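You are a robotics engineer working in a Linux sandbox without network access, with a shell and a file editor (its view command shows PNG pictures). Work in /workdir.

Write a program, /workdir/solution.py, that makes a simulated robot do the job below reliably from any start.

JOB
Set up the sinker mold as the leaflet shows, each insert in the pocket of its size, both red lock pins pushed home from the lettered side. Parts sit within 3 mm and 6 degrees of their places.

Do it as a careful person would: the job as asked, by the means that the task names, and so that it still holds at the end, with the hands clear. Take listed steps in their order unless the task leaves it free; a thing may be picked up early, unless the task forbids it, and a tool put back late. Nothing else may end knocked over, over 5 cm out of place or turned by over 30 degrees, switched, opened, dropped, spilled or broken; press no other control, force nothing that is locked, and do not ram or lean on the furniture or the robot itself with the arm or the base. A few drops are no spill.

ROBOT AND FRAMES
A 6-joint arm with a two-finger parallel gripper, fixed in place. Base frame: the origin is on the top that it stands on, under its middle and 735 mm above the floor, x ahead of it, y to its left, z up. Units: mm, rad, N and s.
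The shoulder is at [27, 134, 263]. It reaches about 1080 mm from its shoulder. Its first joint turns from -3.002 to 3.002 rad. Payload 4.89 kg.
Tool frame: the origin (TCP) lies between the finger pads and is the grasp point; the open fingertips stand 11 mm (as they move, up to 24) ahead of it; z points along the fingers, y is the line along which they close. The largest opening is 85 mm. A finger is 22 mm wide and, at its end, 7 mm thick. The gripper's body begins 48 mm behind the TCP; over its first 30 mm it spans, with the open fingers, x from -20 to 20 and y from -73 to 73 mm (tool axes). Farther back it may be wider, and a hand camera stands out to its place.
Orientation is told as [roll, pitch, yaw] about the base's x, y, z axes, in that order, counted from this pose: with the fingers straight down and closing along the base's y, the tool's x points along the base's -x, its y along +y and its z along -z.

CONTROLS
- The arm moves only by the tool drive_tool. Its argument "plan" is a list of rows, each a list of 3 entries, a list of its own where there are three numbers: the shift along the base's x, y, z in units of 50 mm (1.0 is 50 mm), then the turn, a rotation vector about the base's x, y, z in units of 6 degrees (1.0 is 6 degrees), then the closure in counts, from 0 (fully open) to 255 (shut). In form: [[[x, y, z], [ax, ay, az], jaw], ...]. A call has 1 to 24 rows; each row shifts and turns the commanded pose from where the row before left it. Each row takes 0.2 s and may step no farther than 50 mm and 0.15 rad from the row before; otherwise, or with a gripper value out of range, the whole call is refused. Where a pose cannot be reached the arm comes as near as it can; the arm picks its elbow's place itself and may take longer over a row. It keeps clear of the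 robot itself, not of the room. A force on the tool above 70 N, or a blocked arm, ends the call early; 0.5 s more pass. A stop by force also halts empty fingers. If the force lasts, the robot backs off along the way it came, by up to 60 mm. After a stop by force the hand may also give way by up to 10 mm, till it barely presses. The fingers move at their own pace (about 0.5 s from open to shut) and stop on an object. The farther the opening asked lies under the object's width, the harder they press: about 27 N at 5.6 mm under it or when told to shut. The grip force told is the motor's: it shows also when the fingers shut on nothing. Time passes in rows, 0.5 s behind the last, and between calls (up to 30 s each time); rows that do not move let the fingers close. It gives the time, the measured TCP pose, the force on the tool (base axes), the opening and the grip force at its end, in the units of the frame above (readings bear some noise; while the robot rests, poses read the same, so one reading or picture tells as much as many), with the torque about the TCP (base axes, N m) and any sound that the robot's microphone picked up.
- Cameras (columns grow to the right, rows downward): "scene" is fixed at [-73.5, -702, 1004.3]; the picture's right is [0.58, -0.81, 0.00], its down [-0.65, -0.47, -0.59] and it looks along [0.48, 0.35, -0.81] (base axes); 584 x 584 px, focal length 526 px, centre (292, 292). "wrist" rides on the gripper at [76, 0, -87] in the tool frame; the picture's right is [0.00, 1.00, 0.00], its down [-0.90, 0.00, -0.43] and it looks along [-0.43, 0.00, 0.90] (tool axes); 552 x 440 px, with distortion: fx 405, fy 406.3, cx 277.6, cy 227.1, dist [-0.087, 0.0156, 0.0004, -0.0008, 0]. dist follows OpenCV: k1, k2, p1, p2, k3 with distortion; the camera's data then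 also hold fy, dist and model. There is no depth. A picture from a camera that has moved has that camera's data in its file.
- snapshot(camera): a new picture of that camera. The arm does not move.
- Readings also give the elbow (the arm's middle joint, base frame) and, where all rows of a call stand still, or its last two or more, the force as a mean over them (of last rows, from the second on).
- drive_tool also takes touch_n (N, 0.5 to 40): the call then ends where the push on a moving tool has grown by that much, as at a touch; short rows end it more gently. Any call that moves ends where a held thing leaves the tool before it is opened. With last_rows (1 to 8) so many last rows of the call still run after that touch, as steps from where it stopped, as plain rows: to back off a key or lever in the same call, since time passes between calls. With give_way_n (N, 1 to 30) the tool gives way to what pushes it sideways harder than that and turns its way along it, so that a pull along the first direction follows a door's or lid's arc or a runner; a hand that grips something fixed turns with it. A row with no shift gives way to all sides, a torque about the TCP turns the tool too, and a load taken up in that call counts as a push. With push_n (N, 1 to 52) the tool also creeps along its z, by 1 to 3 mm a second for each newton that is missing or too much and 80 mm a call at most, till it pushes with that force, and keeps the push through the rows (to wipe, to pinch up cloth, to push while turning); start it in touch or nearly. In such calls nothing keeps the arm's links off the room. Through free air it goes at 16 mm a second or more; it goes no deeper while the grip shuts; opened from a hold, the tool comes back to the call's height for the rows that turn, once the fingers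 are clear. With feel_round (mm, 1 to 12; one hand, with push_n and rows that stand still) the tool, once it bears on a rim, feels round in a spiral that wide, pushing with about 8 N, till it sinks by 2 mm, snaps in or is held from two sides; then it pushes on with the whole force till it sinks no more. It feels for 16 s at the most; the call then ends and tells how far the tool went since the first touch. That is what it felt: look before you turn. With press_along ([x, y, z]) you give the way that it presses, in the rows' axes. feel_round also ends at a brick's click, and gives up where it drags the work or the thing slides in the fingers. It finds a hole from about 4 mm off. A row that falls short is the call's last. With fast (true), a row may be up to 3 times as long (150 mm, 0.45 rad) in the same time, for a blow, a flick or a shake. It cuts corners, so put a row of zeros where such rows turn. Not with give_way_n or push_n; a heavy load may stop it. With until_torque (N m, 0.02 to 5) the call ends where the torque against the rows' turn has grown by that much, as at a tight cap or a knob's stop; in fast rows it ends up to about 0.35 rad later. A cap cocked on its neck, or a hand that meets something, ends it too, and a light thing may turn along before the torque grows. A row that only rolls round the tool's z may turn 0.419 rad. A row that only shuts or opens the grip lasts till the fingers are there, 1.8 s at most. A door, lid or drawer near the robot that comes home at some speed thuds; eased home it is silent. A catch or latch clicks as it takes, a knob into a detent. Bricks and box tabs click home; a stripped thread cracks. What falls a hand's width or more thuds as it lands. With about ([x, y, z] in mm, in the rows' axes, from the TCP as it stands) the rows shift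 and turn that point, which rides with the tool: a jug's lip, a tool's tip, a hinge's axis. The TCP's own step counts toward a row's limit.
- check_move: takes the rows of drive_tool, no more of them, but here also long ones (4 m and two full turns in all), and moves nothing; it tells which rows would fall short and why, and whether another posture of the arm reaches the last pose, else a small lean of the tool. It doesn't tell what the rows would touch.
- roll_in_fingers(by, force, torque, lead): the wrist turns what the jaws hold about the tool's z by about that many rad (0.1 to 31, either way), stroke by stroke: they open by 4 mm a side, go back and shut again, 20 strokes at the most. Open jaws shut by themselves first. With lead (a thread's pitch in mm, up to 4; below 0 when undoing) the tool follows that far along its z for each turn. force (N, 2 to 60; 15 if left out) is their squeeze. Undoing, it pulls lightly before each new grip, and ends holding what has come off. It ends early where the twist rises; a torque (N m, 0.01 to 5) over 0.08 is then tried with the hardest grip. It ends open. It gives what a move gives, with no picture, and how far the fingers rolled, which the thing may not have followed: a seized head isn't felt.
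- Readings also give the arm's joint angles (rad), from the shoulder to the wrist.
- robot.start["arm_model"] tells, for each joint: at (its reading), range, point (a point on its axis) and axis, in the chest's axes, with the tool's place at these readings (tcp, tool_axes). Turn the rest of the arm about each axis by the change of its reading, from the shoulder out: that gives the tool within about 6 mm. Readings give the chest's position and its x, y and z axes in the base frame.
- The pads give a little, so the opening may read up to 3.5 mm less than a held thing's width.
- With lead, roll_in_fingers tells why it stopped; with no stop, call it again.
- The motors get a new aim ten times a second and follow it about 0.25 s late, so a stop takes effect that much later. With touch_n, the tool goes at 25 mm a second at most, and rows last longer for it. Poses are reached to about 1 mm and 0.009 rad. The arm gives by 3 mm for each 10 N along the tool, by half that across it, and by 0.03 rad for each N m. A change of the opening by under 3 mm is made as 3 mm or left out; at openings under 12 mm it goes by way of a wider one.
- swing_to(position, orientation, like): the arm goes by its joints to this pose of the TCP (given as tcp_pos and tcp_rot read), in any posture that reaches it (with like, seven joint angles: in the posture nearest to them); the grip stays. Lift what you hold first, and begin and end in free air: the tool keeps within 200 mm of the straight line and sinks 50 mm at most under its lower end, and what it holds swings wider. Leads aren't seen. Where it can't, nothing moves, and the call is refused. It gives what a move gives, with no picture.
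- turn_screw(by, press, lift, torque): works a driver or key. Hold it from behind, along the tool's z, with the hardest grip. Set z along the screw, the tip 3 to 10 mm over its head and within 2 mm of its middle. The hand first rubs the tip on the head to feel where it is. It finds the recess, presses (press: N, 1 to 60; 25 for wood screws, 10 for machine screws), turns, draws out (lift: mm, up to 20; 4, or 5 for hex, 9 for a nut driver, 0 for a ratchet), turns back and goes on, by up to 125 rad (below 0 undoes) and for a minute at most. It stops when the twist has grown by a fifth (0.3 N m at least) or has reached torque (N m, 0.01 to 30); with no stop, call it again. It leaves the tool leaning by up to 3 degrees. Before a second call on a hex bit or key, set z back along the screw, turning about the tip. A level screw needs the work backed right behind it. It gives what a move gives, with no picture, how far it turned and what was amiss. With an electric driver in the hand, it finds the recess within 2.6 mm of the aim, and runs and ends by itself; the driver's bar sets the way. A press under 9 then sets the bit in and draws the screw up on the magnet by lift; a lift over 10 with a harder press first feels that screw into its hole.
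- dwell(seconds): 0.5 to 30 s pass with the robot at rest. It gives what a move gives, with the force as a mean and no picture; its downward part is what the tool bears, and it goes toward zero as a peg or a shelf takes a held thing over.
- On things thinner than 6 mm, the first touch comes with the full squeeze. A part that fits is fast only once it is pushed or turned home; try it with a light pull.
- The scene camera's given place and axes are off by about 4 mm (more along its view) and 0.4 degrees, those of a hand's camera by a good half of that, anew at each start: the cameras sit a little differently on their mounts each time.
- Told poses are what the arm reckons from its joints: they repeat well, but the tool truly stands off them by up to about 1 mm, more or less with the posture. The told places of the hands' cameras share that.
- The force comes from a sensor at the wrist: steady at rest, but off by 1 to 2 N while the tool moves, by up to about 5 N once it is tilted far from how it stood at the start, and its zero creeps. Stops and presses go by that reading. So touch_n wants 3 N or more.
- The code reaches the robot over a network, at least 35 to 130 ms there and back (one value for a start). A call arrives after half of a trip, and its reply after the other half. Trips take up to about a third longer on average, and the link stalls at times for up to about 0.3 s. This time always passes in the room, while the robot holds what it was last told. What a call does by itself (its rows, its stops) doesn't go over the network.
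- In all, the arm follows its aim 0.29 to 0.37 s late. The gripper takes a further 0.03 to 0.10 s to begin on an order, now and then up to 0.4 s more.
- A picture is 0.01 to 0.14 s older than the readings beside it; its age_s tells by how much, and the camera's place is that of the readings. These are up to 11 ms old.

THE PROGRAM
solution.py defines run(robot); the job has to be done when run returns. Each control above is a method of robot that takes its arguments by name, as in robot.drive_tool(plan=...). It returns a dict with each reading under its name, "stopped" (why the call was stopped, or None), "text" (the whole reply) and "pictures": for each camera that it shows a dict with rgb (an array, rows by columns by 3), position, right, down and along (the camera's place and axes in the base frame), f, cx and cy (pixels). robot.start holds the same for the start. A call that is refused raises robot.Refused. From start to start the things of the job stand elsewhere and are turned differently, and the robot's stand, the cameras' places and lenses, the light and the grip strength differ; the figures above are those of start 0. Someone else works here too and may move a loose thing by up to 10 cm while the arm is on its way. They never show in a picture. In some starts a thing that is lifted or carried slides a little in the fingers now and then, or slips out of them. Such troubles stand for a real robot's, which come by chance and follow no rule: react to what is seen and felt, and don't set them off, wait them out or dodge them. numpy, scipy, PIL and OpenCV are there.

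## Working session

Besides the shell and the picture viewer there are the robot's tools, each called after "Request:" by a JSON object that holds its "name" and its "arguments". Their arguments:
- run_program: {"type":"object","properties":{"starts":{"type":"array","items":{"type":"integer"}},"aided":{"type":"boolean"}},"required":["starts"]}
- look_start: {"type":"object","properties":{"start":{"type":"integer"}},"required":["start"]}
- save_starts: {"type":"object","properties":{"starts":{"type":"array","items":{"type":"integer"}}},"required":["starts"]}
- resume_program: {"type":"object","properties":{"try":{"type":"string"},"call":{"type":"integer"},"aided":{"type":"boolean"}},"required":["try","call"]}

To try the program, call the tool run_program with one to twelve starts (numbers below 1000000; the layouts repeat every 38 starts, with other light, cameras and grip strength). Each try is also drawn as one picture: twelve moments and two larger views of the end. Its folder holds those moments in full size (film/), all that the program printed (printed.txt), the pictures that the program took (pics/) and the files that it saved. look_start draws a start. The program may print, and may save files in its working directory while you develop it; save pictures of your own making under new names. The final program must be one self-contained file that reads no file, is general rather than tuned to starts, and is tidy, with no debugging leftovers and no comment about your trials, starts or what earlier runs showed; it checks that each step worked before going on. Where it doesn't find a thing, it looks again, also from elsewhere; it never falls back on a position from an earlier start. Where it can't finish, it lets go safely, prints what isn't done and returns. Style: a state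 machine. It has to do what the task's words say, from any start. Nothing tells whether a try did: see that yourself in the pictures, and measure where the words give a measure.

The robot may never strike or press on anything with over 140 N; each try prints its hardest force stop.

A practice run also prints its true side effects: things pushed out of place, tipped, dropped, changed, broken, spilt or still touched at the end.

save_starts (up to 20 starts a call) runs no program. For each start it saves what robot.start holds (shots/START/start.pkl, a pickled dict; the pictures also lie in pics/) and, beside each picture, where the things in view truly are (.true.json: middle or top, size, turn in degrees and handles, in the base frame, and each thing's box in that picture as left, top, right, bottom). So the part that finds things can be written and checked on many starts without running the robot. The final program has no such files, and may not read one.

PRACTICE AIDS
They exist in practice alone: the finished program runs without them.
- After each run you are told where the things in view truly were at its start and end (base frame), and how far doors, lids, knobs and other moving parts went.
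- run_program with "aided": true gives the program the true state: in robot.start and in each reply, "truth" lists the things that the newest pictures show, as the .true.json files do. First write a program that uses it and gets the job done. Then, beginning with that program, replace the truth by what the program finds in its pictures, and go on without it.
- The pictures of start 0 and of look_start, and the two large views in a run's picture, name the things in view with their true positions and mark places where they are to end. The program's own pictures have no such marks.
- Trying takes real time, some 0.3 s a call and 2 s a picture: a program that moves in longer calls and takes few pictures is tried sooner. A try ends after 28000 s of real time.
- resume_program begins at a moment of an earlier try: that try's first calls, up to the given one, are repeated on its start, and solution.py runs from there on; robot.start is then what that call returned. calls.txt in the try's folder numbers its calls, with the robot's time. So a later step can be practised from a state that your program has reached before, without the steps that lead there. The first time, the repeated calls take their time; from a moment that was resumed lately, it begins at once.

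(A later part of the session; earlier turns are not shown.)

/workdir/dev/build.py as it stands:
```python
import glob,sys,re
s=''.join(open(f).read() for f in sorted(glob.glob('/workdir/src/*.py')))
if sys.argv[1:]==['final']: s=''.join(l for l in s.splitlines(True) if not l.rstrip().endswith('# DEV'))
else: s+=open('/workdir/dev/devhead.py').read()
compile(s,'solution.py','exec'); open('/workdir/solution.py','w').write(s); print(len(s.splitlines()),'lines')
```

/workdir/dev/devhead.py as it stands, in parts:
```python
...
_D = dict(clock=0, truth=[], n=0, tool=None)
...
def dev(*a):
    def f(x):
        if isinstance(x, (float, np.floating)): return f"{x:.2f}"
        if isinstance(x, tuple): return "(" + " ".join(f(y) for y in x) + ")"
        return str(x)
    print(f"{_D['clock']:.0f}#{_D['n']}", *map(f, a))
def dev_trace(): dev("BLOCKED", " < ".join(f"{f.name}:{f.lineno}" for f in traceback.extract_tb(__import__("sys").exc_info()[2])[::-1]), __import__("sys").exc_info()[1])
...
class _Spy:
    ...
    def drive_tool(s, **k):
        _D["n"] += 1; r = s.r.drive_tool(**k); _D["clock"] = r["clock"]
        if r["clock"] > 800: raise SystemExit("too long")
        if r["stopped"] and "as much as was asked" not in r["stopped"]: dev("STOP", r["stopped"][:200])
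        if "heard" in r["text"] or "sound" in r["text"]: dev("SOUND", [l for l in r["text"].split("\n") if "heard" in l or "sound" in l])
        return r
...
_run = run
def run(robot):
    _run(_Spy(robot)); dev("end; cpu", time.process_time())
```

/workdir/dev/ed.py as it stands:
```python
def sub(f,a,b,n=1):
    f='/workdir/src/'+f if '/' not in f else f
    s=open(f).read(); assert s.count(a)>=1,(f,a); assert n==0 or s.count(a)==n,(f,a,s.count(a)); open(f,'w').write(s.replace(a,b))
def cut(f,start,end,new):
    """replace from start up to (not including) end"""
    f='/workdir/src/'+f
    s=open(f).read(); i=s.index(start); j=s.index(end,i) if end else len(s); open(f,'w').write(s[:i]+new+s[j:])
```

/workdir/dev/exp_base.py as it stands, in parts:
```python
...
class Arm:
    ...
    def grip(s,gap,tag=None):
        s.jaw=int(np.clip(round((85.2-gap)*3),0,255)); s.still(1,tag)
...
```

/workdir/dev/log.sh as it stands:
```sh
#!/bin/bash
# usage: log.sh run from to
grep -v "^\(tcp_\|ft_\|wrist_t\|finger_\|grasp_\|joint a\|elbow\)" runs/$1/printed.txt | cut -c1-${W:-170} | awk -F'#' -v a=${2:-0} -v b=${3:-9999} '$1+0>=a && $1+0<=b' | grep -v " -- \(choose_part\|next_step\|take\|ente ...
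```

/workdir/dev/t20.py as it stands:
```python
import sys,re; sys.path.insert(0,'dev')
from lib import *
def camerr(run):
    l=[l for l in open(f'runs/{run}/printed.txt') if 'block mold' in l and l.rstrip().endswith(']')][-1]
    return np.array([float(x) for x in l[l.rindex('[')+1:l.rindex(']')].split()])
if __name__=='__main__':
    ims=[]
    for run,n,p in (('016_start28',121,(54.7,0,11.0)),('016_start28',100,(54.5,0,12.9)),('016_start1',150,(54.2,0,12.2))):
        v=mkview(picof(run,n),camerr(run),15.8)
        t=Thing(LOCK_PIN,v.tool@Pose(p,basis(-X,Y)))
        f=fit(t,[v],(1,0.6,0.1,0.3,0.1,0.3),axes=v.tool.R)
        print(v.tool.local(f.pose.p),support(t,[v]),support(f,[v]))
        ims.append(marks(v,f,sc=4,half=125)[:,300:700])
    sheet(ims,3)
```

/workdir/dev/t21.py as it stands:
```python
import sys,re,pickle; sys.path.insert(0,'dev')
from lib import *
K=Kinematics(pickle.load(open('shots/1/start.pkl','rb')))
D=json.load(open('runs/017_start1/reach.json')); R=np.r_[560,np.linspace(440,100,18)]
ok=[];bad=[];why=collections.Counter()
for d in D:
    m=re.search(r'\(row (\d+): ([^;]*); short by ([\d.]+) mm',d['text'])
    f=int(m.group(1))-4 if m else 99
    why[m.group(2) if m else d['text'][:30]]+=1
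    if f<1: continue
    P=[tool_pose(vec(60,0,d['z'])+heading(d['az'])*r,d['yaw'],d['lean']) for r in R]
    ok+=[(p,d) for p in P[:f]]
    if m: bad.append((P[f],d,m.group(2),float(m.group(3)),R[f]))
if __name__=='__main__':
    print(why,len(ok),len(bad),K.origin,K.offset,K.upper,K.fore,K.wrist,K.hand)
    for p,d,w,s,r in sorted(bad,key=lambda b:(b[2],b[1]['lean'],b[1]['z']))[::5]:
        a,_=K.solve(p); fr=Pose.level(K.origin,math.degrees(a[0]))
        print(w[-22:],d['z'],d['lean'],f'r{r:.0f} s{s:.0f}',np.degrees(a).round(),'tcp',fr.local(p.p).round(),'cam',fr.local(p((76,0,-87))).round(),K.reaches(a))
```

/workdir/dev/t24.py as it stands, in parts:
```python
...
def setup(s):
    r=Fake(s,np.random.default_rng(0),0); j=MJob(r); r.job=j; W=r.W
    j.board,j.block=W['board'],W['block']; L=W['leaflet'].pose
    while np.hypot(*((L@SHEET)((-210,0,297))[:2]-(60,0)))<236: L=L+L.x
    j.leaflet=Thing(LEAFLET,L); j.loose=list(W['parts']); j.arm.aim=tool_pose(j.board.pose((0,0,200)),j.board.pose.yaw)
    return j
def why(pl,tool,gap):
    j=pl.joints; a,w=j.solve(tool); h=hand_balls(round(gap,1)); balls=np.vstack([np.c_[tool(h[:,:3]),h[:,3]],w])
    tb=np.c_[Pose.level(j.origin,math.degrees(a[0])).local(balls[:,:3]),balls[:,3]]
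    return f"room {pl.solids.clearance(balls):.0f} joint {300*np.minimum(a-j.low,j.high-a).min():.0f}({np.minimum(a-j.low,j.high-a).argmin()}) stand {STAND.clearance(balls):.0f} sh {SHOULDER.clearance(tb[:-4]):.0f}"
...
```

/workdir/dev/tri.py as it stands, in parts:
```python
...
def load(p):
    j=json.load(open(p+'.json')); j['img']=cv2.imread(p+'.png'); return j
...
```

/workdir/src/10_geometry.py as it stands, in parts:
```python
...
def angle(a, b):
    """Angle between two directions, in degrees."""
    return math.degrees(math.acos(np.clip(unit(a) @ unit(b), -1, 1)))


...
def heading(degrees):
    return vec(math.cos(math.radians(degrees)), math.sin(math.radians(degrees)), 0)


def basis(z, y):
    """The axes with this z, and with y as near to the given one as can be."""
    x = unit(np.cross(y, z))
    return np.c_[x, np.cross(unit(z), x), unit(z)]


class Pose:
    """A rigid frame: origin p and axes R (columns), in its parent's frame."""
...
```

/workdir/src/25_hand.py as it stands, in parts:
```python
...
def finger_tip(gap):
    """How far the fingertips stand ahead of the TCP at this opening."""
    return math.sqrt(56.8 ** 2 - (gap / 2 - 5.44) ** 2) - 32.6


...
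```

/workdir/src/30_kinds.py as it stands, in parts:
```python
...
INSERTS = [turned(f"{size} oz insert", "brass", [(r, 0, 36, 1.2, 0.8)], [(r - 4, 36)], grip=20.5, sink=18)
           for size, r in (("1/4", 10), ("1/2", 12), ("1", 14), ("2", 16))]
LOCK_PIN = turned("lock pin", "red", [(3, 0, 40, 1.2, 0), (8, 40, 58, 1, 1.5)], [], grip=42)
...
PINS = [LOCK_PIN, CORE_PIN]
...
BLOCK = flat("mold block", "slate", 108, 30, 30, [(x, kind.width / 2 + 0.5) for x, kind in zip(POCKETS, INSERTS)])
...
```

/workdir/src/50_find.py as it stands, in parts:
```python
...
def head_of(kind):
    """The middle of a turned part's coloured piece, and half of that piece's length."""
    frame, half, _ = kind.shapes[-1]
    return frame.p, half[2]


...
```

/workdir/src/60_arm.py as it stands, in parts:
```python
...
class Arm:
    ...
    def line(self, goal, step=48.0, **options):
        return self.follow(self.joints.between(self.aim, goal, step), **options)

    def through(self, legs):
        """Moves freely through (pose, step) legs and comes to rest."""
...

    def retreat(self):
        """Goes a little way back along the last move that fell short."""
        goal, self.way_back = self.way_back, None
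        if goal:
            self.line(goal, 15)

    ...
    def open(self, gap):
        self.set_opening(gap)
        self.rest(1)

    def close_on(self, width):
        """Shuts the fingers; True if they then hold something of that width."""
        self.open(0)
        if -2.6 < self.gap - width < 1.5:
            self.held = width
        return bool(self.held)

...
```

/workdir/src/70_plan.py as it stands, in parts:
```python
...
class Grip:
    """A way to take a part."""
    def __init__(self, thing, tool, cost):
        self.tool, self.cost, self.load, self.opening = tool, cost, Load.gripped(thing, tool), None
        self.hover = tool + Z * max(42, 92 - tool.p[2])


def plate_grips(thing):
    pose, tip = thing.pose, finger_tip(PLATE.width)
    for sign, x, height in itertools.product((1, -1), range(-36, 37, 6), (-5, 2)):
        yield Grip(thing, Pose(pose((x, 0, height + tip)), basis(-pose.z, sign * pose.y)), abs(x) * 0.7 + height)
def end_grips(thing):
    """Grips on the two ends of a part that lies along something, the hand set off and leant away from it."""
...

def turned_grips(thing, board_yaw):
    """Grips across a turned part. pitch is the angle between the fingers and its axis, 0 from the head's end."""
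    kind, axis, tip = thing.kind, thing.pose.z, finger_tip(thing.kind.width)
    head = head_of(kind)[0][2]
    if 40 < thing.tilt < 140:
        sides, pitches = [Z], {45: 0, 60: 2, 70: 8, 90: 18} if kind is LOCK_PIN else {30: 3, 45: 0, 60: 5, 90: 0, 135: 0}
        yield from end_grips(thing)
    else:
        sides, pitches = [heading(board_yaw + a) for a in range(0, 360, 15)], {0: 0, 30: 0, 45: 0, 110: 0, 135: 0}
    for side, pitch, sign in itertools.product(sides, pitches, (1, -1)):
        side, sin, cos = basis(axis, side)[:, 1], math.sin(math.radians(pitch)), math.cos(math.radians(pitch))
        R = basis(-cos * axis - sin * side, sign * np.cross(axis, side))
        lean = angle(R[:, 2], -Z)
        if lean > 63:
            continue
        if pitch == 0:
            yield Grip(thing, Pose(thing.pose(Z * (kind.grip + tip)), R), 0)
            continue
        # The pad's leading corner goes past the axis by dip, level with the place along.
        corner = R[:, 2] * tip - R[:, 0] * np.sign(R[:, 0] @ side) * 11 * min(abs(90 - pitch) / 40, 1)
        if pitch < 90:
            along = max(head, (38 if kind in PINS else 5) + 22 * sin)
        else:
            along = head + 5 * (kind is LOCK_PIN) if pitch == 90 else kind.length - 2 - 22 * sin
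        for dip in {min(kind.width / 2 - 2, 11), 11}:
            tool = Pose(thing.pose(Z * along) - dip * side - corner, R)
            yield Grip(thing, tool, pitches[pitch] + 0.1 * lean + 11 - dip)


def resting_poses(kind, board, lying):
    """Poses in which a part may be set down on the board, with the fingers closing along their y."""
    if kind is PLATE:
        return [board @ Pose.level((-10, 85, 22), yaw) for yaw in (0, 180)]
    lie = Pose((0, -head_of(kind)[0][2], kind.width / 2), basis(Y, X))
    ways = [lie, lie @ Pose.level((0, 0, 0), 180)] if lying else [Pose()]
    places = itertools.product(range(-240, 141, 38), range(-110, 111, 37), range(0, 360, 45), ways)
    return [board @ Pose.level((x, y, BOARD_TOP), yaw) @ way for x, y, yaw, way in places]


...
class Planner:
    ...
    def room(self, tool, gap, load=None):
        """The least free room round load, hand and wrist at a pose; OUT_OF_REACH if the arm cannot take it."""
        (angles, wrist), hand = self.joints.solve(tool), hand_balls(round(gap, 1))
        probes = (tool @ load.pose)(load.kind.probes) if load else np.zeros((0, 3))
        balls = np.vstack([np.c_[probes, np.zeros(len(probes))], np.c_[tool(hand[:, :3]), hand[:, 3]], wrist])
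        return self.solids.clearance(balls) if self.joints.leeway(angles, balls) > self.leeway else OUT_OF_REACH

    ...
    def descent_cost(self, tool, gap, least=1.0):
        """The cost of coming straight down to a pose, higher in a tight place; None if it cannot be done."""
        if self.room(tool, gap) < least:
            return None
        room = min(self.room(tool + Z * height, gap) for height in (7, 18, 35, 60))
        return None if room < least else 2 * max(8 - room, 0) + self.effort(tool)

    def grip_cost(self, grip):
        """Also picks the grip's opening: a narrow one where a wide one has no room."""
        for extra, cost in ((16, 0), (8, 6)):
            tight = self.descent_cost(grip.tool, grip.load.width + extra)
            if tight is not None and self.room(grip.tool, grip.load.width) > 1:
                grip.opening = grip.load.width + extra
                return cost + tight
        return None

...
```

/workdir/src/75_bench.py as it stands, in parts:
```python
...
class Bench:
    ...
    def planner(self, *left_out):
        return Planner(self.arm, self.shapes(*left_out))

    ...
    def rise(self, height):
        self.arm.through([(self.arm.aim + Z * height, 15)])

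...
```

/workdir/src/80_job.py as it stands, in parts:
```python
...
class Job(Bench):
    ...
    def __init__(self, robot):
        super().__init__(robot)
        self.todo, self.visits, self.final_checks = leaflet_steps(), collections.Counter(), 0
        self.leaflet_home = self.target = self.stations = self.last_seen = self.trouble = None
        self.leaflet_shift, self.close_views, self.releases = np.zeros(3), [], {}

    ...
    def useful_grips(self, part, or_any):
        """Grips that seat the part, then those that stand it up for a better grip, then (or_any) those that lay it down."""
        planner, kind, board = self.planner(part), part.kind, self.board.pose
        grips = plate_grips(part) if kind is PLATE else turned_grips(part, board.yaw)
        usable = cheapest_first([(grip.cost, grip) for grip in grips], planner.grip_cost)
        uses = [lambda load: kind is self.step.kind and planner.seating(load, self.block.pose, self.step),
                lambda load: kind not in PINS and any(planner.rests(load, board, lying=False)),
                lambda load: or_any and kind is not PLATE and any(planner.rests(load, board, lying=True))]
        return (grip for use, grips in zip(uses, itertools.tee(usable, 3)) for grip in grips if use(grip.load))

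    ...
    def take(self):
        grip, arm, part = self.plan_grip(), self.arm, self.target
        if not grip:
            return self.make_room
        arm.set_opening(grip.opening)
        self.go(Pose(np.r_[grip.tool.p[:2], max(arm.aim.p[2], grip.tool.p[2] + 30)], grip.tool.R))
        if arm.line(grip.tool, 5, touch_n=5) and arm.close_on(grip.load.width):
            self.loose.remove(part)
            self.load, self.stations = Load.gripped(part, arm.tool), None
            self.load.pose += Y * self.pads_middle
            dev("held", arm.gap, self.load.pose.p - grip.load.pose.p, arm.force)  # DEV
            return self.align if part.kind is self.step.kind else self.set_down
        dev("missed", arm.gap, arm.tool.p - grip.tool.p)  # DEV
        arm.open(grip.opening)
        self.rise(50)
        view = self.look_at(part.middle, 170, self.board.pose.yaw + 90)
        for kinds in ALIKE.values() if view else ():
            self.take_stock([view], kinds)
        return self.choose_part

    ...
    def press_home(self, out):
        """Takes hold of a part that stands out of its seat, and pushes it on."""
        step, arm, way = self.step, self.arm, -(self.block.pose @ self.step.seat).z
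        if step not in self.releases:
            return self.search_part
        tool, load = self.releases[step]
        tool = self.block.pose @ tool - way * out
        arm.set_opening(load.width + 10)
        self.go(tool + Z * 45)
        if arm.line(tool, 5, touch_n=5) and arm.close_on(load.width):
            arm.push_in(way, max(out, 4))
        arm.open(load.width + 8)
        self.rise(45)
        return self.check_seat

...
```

```bash
cd /workdir && cat > dev/t25.py <<'E'
import sys; sys.path.insert(0,'dev')
from t24 import *
for s in (30,):
    j=setup(s); j.todo=j.todo[1:]; j.loose=[t for t in j.loose if t.kind is not INSERTS[0]]
    p=[t for t in j.loose if t.kind is INSERTS[1]][0]; j.target=p
    pl=j.planner(p)
    for g in list(turned_grips(p,0)):
        if min(pl.room(g.tool+Z*h,g.load.width+8) for h in (0,7,18,35,60))>-20 or g.load.pose.z[2]<-.99 and g.tool.x[0]>.9: print(round(angle(g.load.pose.z,-Z)),g.tool.p,g.tool.z,g.tool.x,why(pl,g.tool,g.load.width+8),'|',why(pl,g.tool,g.load.width))
E
OMP_NUM_THREADS=1 python dev/t25.py; cat dev/t22.py | head -40
```

```text
0 [ 152.   -276.     44.32] [-0. -0. -1.] [ 1.  0. -0.] room 9 joint -20(2) stand -13 sh 8 | room 9 joint -20(2) stand -12 sh 8
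30 [ 163.44 -276.     33.13] [-0.5  -0.   -0.87] [-0.87 -0.    0.5 ] room 0 joint 35(2) stand 7 sh 79 | room 1 joint 35(2) stand 9 sh 79
30 [ 162.44 -276.     33.13] [-0.5  -0.   -0.87] [-0.87 -0.    0.5 ] room 1 joint 34(2) stand 7 sh 78 | room 2 joint 34(2) stand 8 sh 78
30 [ 163.44 -276.     33.13] [-0.5  -0.   -0.87] [ 0.87  0.   -0.5 ] room 0 joint 35(2) stand 7 sh 79 | room 1 joint 35(2) stand 9 sh 79
30 [ 162.44 -276.     33.13] [-0.5  -0.   -0.87] [ 0.87  0.   -0.5 ] room 1 joint 34(2) stand 7 sh 78 | room 2 joint 34(2) stand 8 sh 78
45 [ 166.62 -276.     29.62] [-0.71 -0.   -0.71] [-0.71 -0.    0.71] room -7 joint 71(2) stand 17 sh 125 | room -4 joint 71(2) stand 18 sh 125
45 [ 165.62 -276.     29.62] [-0.71 -0.   -0.71] [-0.71 -0.    0.71] room -6 joint 70(2) stand 16 sh 124 | room -4 joint 70(2) stand 17 sh 124
45 [ 166.62 -276.     29.62] [-0.71 -0.   -0.71] [ 0.71  0.   -0.71] room -7 joint 71(2) stand 17 sh 125 | room -4 joint 71(2) stand 18 sh 125
45 [ 165.62 -276.     29.62] [-0.71 -0.   -0.71] [ 0.71  0.   -0.71] room -6 joint 70(2) stand 16 sh 124 | room -4 joint 70(2) stand 17 sh 124
0 [ 152.   -276.     44.32] [-0. -0. -1.] [ 0.97  0.26 -0.  ] room 9 joint -20(2) stand -11 sh 8 | room 8 joint -20(2) stand -10 sh 8
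45 [ 166.12 -272.22   29.62] [-0.68 -0.18 -0.71] [-0.68 -0.18  0.71] room -1 joint 37(2) stand 2 sh 82 | room -2 joint 37(2) stand 4 sh 82
45 [ 165.16 -272.47   29.62] [-0.68 -0.18 -0.71] [-0.68 -0.18  0.71] room -1 joint 37(2) stand 2 sh 82 | room -2 joint 37(2) stand 3 sh 82
45 [ 166.12 -272.22   29.62] [-0.68 -0.18 -0.71] [ 0.68  0.18 -0.71] room -17 joint 37(2) stand 2 sh 82 | room -17 joint 37(2) stand 4 sh 82
45 [ 165.16 -272.47   29.62] [-0.68 -0.18 -0.71] [ 0.68  0.18 -0.71] room -16 joint 37(2) stand 2 sh 82 | room -16 joint 37(2) stand 3 sh 82
0 [ 152.   -276.     44.32] [ 0. -0. -1.] [ 0.97 -0.26  0.  ] room 9 joint -20(2) stand -11 sh 8 | room 8 joint -20(2) stand -10 sh 8
0 [ 152.   -276.     44.32] [ 0. -0. -1.] [ 1. -0.  0.] room 9 joint -20(2) stand -13 sh 8 | room 9 joint -20(2) stand -12 sh 8
0 [ 152.   -276.     44.32] [ 0.  0. -1.] [0.97 0.26 0.  ] room 9 joint -20(2) stand -11 sh 8 | room 8 joint -20(2) stand -10 sh 8
30 [ 149.04 -287.05   33.13] [ 0.13  0.48 -0.87] [0.22 0.84 0.5 ] room -4 joint 20(0) stand 37 sh 148 | room -3 joint 20(0) stand 37 sh 148
30 [ 149.3  -286.08   33.13] [ 0.13  0.48 -0.87] [0.22 0.84 0.5 ] room -4 joint 20(0) stand 36 sh 147 | room -4 joint 20(0) stand 36 sh 147
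45 [ 148.22 -290.12   29.62] [ 0.18  0.68 -0.71] [0.18 0.68 0.71] room -6 joint 17(0) stand 56 sh 181 | room -4 joint 17(0) stand 57 sh 181
45 [ 148.47 -289.16   29.62] [ 0.18  0.68 -0.71] [0.18 0.68 0.71] room -6 joint 18(0) stand 55 sh 180 | room -4 joint 18(0) stand 56 sh 180
30 [ 152.   -287.44   33.13] [ 0.    0.5  -0.87] [0.   0.87 0.5 ] room -4 joint 47(0) stand 37 sh 159 | room -5 joint 47(0) stand 37 sh 159
30 [ 152.   -286.44   33.13] [ 0.    0.5  -0.87] [0.   0.87 0.5 ] room -4 joint 46(0) stand 36 sh 158 | room -5 joint 46(0) stand 36 sh 158
45 [ 152.   -290.62   29.62] [ 0.    0.71 -0.71] [0.   0.71 0.71] room -6 joint 50(0) stand 60 sh 194 | room -6 joint 50(0) stand 60 sh 194
45 [ 152.   -289.62   29.62] [ 0.    0.71 -0.71] [0.   0.71 0.71] room -6 joint 50(0) stand 59 sh 193 | room -6 joint 50(0) stand 59 sh 193
30 [ 154.96 -287.05   33.13] [-0.13  0.48 -0.87] [-0.22  0.84  0.5 ] room -4 joint 72(0) stand 37 sh 163 | room -5 joint 72(0) stand 37 sh 163
30 [ 154.7  -286.08   33.13] [-0.13  0.48 -0.87] [-0.22  0.84  0.5 ] room -4 joint 72(0) stand 36 sh 162 | room -5 joint 72(0) stand 36 sh 162
30 [ 154.96 -287.05   33.13] [-0.13  0.48 -0.87] [ 0.22 -0.84 -0.5 ] room -4 joint 32(5) stand 56 sh 163 | room -5 joint 32(5) stand 56 sh 163
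30 [ 154.7  -286.08   33.13] [-0.13  0.48 -0.87] [ 0.22 -0.84 -0.5 ] room -4 joint 32(5) stand 55 sh 162 | room -5 joint 32(5) stand 56 sh 162
45 [ 155.78 -290.12   29.62] [-0.18  0.68 -0.71] [-0.18  0.68  0.71] room -6 joint 82(0) stand 56 sh 204 | room -6 joint 82(0) stand 57 sh 204
45 [ 155.53 -289.16   29.62] [-0.18  0.68 -0.71] [-0.18  0.68  0.71] room -6 joint 82(0) stand 55 sh 203 | room -6 joint 82(0) stand 56 sh 203
45 [ 155.78 -290.12   29.62] [-0.18  0.68 -0.71] [ 0.18 -0.68 -0.71] room -6 joint 12(5) stand 56 sh 234 | room -6 joint 12(5) stand 57 sh 234
45 [ 155.53 -289.16   29.62] [-0.18  0.68 -0.71] [ 0.18 -0.68 -0.71] room -6 joint 12(5) stand 55 sh 233 | room -6 joint 12(5) stand 56 sh 233
30 [ 157.72 -285.9    33.13] [-0.25  0.43 -0.87] [-0.43  0.75  0.5 ] room -4 joint 96(0) stand 38 sh 160 | room -5 joint 96(0) stand 38 sh 160
30 [ 157.22 -285.04   33.13] [-0.25  0.43 -0.87] [-0.43  0.75  0.5 ] room -4 joint 96(0) stand 37 sh 159 | room -5 joint 96(0) stand 37 sh 159
30 [ 157.72 -285.9    33.13] [-0.25  0.43 -0.87] [ 0.43 -0.75 -0.5 ] room -4 joint 81(5) stand 50 sh 160 | room -5 joint 81(5) stand 50 sh 160
30 [ 157.22 -285.04   33.13] [-0.25  0.43 -0.87] [ 0.43 -0.75 -0.5 ] room -4 joint 81(5) stand 49 sh 159 | room -5 joint 81(5) stand 49 sh 159
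45 [ 159.31 -288.66   29.62] [-0.35  0.61 -0.71] [-0.35  0.61  0.71] room -6 joint 112(0) stand 53 sh 209 | room -6 joint 112(0) stand 54 sh 209
45 [ 158.81 -287.8    29.62] [-0.35  0.61 -0.71] [-0.35  0.61  0.71] room -6 joint 112(0) stand 52 sh 208 | room -6 joint 112(0) stand 53 sh 208
45 [ 159.31 -288.66   29.62] [-0.35  0.61 -0.71] [ 0.35 -0.61 -0.71] room -6 joint 48(5) stand 53 sh 229 | room -6 joint 48(5) stand 54 sh 229
45 [ 158.81 -287.8    29.62] [-0.35  0.61 -0.71] [ 0.35 -0.61 -0.71] room -6 joint 48(5) stand 52 sh 228 | room -6 joint 48(5) stand 53 sh 228
30 [ 160.09 -284.09   33.13] [-0.35  0.35 -0.87] [-0.61  0.61  0.5 ] room -4 joint 90(2) stand 38 sh 149 | room -5 joint 90(2) stand 38 sh 149
30 [ 159.38 -283.38   33.13] [-0.35  0.35 -0.87] [-0.61  0.61  0.5 ] room -4 joint 89(2) stand 38 sh 148 | room -5 joint 89(2) stand 38 sh 148
30 [ 160.09 -284.09   33.13] [-0.35  0.35 -0.87] [ 0.61 -0.61 -0.5 ] room -4 joint 90(2) stand 41 sh 149 | room -5 joint 90(2) stand 42 sh 149
30 [ 159.38 -283.38   33.13] [-0.35  0.35 -0.87] [ 0.61 -0.61 -0.5 ] room -4 joint 89(2) stand 40 sh 148 | room -5 joint 89(2) stand 41 sh 148
45 [ 162.34 -286.34   29.62] [-0.5   0.5  -0.71] [-0.5   0.5   0.71] room -6 joint 140(0) stand 48 sh 211 | room -5 joint 140(0) stand 49 sh 211
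45 [ 161.63 -285.63   29.62] [-0.5   0.5  -0.71] [-0.5   0.5   0.71] room -6 joint 140(0) stand 47 sh 210 | room -5 joint 140(0) stand 48 sh 210
45 [ 162.34 -286.34   29.62] [-0.5   0.5  -0.71] [ 0.5  -0.5  -0.71] room -6 joint 88(5) stand 48 sh 216 | room -5 joint 88(5) stand 49 sh 216
45 [ 161.63 -285.63   29.62] [-0.5   0.5  -0.71] [ 0.5  -0.5  -0.71] room -6 joint 88(5) stand 47 sh 215 | room -5 joint 88(5) stand 48 sh 215
30 [ 161.9  -281.72   33.13] [-0.43  0.25 -0.87] [-0.75  0.43  0.5 ] room -4 joint 76(2) stand 31 sh 132 | room -4 joint 76(2) stand 33 sh 132
30 [ 161.04 -281.22   33.13] [-0.43  0.25 -0.87] [-0.75  0.43  0.5 ] room -4 joint 75(2) stand 31 sh 131 | room -4 joint 75(2) stand 32 sh 131
30 [ 161.9  -281.72   33.13] [-0.43  0.25 -0.87] [ 0.75 -0.43 -0.5 ] room -4 joint 76(2) stand 31 sh 132 | room -4 joint 76(2) stand 33 sh 132
30 [ 161.04 -281.22   33.13] [-0.43  0.25 -0.87] [ 0.75 -0.43 -0.5 ] room -4 joint 75(2) stand 31 sh 131 | room -4 joint 75(2) stand 32 sh 131
45 [ 164.66 -283.31   29.62] [-0.61  0.35 -0.71] [-0.61  0.35  0.71] room -5 joint 126(2) stand 39 sh 194 | room -3 joint 126(2) stand 41 sh 194
45 [ 163.8  -282.81   29.62] [-0.61  0.35 -0.71] [-0.61  0.35  0.71] room -5 joint 125(2) stand 39 sh 193 | room -2 joint 125(2) stand 40 sh 193
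45 [ 164.66 -283.31   29.62] [-0.61  0.35 -0.71] [ 0.61 -0.35 -0.71] room -5 joint 126(2) stand 39 sh 194 | room -3 joint 126(2) stand 41 sh 194
45 [ 163.8  -282.81   29.62] [-0.61  0.35 -0.71] [ 0.61 -0.35 -0.71] room -5 joint 125(2) stand 39 sh 193 | room -2 joint 125(2) stand 40 sh 193
0 [ 152.   -276.     44.32] [-0.  0. -1.] [ 0.97 -0.26 -0.  ] room 9 joint -20(2) stand -11 sh 8 | room 8 joint -20(2) stand -10 sh 8
30 [ 163.05 -278.96   33.13] [-0.48  0.13 -0.87] [-0.84  0.22  0.5 ] room -3 joint 57(2) stand 20 sh 108 | room -2 joint 57(2) stand 21 sh 108
30 [ 162.08 -278.7    33.13] [-0.48  0.13 -0.87] [-0.84  0.22  0.5 ] room -2 joint 57(2) stand 19 sh 107 | room -1 joint 57(2) stand 21 sh 107
30 [ 163.05 -278.96   33.13] [-0.48  0.13 -0.87] [ 0.84 -0.22 -0.5 ] room -3 joint 57(2) stand 20 sh 108 | room -2 joint 57(2) stand 21 sh 108
30 [ 162.08 -278.7    33.13] [-0.48  0.13 -0.87] [ 0.84 -0.22 -0.5 ] room -2 joint 57(2) stand 19 sh 107 | room -1 joint 57(2) stand 21 sh 107
45 [ 166.12 -279.78   29.62] [-0.68  0.18 -0.71] [-0.68  0.18  0.71] room -3 joint 101(2) stand 29 sh 163 | room -1 joint 101(2) stand 32 sh 163
45 [ 165.16 -279.53   29.62] [-0.68  0.18 -0.71] [-0.68  0.18  0.71] room -3 joint 100(2) stand 28 sh 162 | room -1 joint 100(2) stand 31 sh 162
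45 [ 166.12 -279.78   29.62] [-0.68  0.18 -0.71] [ 0.68 -0.18 -0.71] room -3 joint 101(2) stand 29 sh 163 | room -1 joint 101(2) stand 32 sh 163
45 [ 165.16 -279.53   29.62] [-0.68  0.18 -0.71] [ 0.68 -0.18 -0.71] room -3 joint 100(2) stand 28 sh 162 | room -1 joint 100(2) stand 31 sh 162
import sys; sys.path.insert(0,'dev')
from t21 import *
def feats(p):
    a,w=K.solve(p); h=hand_balls(85); B=np.vstack([np.c_[p(h[:,:3]),h[:,3]],w])
    fr=Pose.level(K.origin,math.degrees(a[0])); up=fr@Pose(R=turn(Y*a[1]))
    d=lambda sh,B: (Solids(sh).distance(B[:,:3])-B[:,3]).min()
    Bh=B[:len(h)+2]
    return a,d(ROBOT_STAND[:1],B),d(ROBOT_STAND[1:2],B),d(ROBOT_STAND[2:3],B),d(placed(fr@Pose(R=basis(Y,X)),[rod(65,(0,215))]),Bh),d(placed(up,[rod(55,(0,425),0,140)]),Bh),fr.local(p.p-K.hand*p.z)[0]
FB=[(feats(p),p,d,w,s) for p,d,w,s,r in bad]; FO=[(feats(p),p,d) for p,d in ok[::2]]
def mine(f,e=2.7,m=(15,0,15,26,-99)):
    a=f[0]
    return K.reaches(a) and a[2]<e and all(x>y for x,y in zip(f[1:6],m)) and a[0]>math.radians(-105) and f[6]>90
for m in ((15,0,15,26,-99),(15,0,15,26,20),(12,0,18,26,-99),(12,0,18,30,-99),(10,-99,18,28,-99)): print(m,'missed',sum(mine(f,2.7,m) for f,*_ in FB),'of',len(FB),'lost',sum(not mine(f,2.7,m) for f,*_ in FO),'of',len(FO))
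for f,p,d,w,s in FB:
    if mine(f,2.74,(0,0,0,20,-99)): print(w[-15:],d['z'],d['lean'],s,np.degrees(f[0]).round(),np.round(f[1:]))
```

```bash
cd /workdir && python - <<'E'
import sys; sys.path.insert(0,'dev')
from ed import *
cut('70_plan.py','def turned_grips','def resting_poses','''def turned_grips(thing, board_yaw):
    """Grips across a turned part. pitch is the angle between the fingers and its axis, 0 from the head's end."""
    kind, axis, tip = thing.kind, thing.pose.z, finger_tip(thing.kind.width)
    head, lying = head_of(kind)[0][2], 40 < thing.tilt < 140
    if lying:
        sides, pitches = [Z], {45: 0, 60: 2, 70: 8, 90: 18} if kind is LOCK_PIN else {30: 3, 45: 0, 60: 5, 90: 0, 135: 0}
        yield from end_grips(thing)
    else:
        sides = [heading(board_yaw + a) for a in range(0, 360, 15)]
        pitches = {0: 0, 15: 3, 30: 5, 45: 8, 110: 0, 135: 0}
    for side, pitch, sign in itertools.product(sides, pitches, (1, -1)):
        side, sin, cos = basis(axis, side)[:, 1], math.sin(math.radians(pitch)), math.cos(math.radians(pitch))
        R = basis(-cos * axis - sin * side, sign * np.cross(axis, side))
        lean = angle(R[:, 2], -Z)
        if lean > 63:
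            continue
        if pitch == 0:
            yield Grip(thing, Pose(thing.pose(Z * (kind.grip + tip)), R), 0)
            continue
        # The pad's leading corner goes past the axis by dip, level with the place along.
        corner = R[:, 2] * tip - R[:, 0] * np.sign(R[:, 0] @ side) * 11 * min(abs(90 - pitch) / 40, 1)
        if pitch >= 90:
            along = head + 5 * (kind is LOCK_PIN) if pitch == 90 else kind.length - 2 - 22 * sin
        else:
            along = max(head, (38 if kind in PINS else 5) + 22 * sin) if lying else kind.grip + 22 * sin
        for dip in {min(kind.width / 2 - 2, 11) if lying else 11, 11}:
            tool = Pose(thing.pose(Z * along) - dip * side - corner, R)
            yield Grip(thing, tool, pitches[pitch] + 0.1 * lean + 11 - dip)


''')
sub('70_plan.py','''        for extra, cost in ((16, 0), (8, 6)):
            tight = self.descent_cost(grip.tool, grip.load.width + extra)
            if tight is not None and self.room(grip.tool, grip.load.width) > 1:''','''        for extra, least, cost in ((16, 1, 0), (8, 1, 6), (6, -1.5, 50)):
            tight = self.descent_cost(grip.tool, grip.load.width + extra, least)
            if tight is not None and self.room(grip.tool, grip.load.width) > least:''')
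sub('70_plan.py','''        self.hover = tool + Z * max(42, 92 - tool.p[2])
''','''        self.hover = tool + Z * max(42, 92 - tool.p[2])

    def is_like(self, other):
        a, b = self.tool, other.tool
        return np.linalg.norm(a.p - b.p) < 12 and angle(a.z, b.z) < 7 and abs(a.y @ b.y) > 0.9
''')
sub('80_job.py','''[(grip.cost, grip) for grip in grips], planner.grip_cost)''','''[(grip.cost + 25 * sum(map(grip.is_like, self.missed)), grip) for grip in grips],
                                planner.grip_cost)''')
sub('80_job.py','''self.leaflet_shift, self.close_views, self.releases = np.zeros(3), [], {}''','''self.leaflet_shift, self.close_views, self.missed, self.releases = np.zeros(3), [], [], {}''')
sub('80_job.py','''        if arm.line(grip.tool, 5, touch_n=5) and arm.close_on(grip.load.width):''','''        if arm.reach_in(grip.tool) and arm.close_on(grip.load.width):''')
sub('80_job.py','''        if arm.line(tool, 5, touch_n=5) and arm.close_on(load.width):''','''        if arm.reach_in(tool) and arm.close_on(load.width):''')
sub('80_job.py','''        arm.open(grip.opening)
        self.rise(50)
''','''        self.missed.append(grip)
        arm.open(grip.opening)
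        self.rise(50)
''')
sub('60_arm.py','''    def retreat(self):''','''    def reach_in(self, goal):
        """Lowers the open fingers to a pose. True if they get there, or touch something only just short of it."""
        if self.line(goal, 5, touch_n=5):
            return True
        near = np.linalg.norm(self.tool.p - goal.p) < 2.5
        self.through([(self.aim + Z * 0.8, 5)])
        return near

    def retreat(self):''')
E
(OMP_NUM_THREADS=1 python dev/mock.py 0 0 30 22 25 4 33 18 > dev/mock0.txt 2>&1 &); OMP_NUM_THREADS=1 timeout 560 python dev/mock.py 1 0.012 1 3 5 9 14 19 21 24 27 31 33 36 2>&1 | cut -c1-140 | grep -v "^The mold is set up.$";  grep -v "^The mold is set up.$" dev/mock0.txt | cut -c1-150
```

```text
  layout 1: clock 398 cpu 11 set_down 1 make_room 0 back_off 0 slide 2 drops 1 leeway 53
  layout 3: clock 714 cpu 29 set_down 7 make_room 0 back_off 0 slide 0 drops 7 leeway 3
  layout 5: clock 753 cpu 25 set_down 6 make_room 0 back_off 0 slide 0 drops 8 leeway 4
  layout 9: clock 889 cpu 39 set_down 7 make_room 0 back_off 0 slide 2 drops 10 leeway 17
  layout 14: clock 562 cpu 11 set_down 2 make_room 0 back_off 0 slide 2 drops 4 leeway 2
  layout 19: clock 586 cpu 22 set_down 5 make_room 0 back_off 0 slide 0 drops 4 leeway -5
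  layout 21: clock 546 cpu 33 set_down 6 make_room 1 back_off 0 slide 0 drops 5 leeway 4
  layout 24: clock 372 cpu 6 set_down 0 make_room 0 back_off 0 slide 0 drops 2 leeway 34
  layout 27: clock 450 cpu 15 set_down 3 make_room 0 back_off 0 slide 0 drops 1 leeway 26
  layout 31: clock 787 cpu 43 set_down 9 make_room 0 back_off 0 slide 0 drops 8 leeway 4
  layout 33: clock 677 cpu 37 set_down 6 make_room 0 back_off 0 slide 2 drops 5 leeway 0
  layout 36: clock 538 cpu 13 set_down 3 make_room 0 back_off 0 slide 2 drops 3 leeway 11
  layout 30: clock 338 cpu 5 set_down 0 make_room 0 back_off 0 slide 2 drops 0 leeway 17
  layout 22: clock 333 cpu 6 set_down 1 make_room 0 back_off 0 slide 0 drops 0 leeway 9
  layout 25: clock 348 cpu 11 set_down 2 make_room 0 back_off 0 slide 0 drops 0 leeway -6
  layout 4: clock 384 cpu 10 set_down 2 make_room 0 back_off 0 slide 2 drops 0 leeway 4
  layout 33: clock 342 cpu 5 set_down 0 make_room 0 back_off 0 slide 2 drops 0 leeway 1
  layout 18: clock 418 cpu 13 set_down 3 make_room 0 back_off 0 slide 2 drops 0 leeway 3
```

```bash
cd /workdir && python - <<'E'
import sys; sys.path.insert(0,'dev')
from ed import *
sub('/workdir/dev/devhead.py','''    print(f"{_D['clock']:.0f}#{_D['n']}", *map(f, a))''','''    if _D.get("file"): print(f"{_D['clock']:.0f}#{_D['n']}", *map(f, a), file=_D["file"], flush=True)
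    else: print(f"{_D['clock']:.0f}#{_D['n']}", *map(f, a))''')
sub('/workdir/dev/devhead.py','''    _run(_Spy(robot));''','''    _D["file"] = open("log.txt", "w"); _run(_Spy(robot));''')
sub('/workdir/dev/devhead.py','''r["clock"] > 800''','''r["clock"] > 900''')
sub('/workdir/dev/log.sh','printed.txt','log.txt')
sub('/workdir/dev/t20.py',"f'runs/{run}/printed.txt'","(glob.glob(f'runs/{run}/log.txt')+[f'runs/{run}/printed.txt'])[0]")
E
cat > dev/sum.sh <<'E'
#!/bin/bash
# usage: sum.sh runprefix : the unusual events of each try
for d in runs/$1_*; do echo "== $d $(tail -1 $d/log.txt) setdowns $(grep -c 'set down' $d/log.txt)"; grep -E "missed|DROP|BLOCK|early|press_home|find_mold|search_part|make_room|SOUND|give_up|STOP" $d/log.txt | grep -v "held thing left" | cut -c1-${W:-110} | head -${N:-12}; awk '/ entered /{for(i=1;i<=NF;i++) if ($i ~ /^\[/) {if ($(i-1)+0>=3) print; break}}' $d/log.txt | cut -c1-110 | head; done
E
chmod +x dev/sum.sh; python dev/build.py; (OMP_NUM_THREADS=1 nohup python dev/mock.py 0 0 > dev/mock0.txt 2>&1 ; RANDOM_HEAD=1 OMP_NUM_THREADS=1 nohup python dev/mock.py 2 0.008 > dev/mock2.txt 2>&1 ) > /dev/null 2>&1 &
```

```text
1658 lines
```

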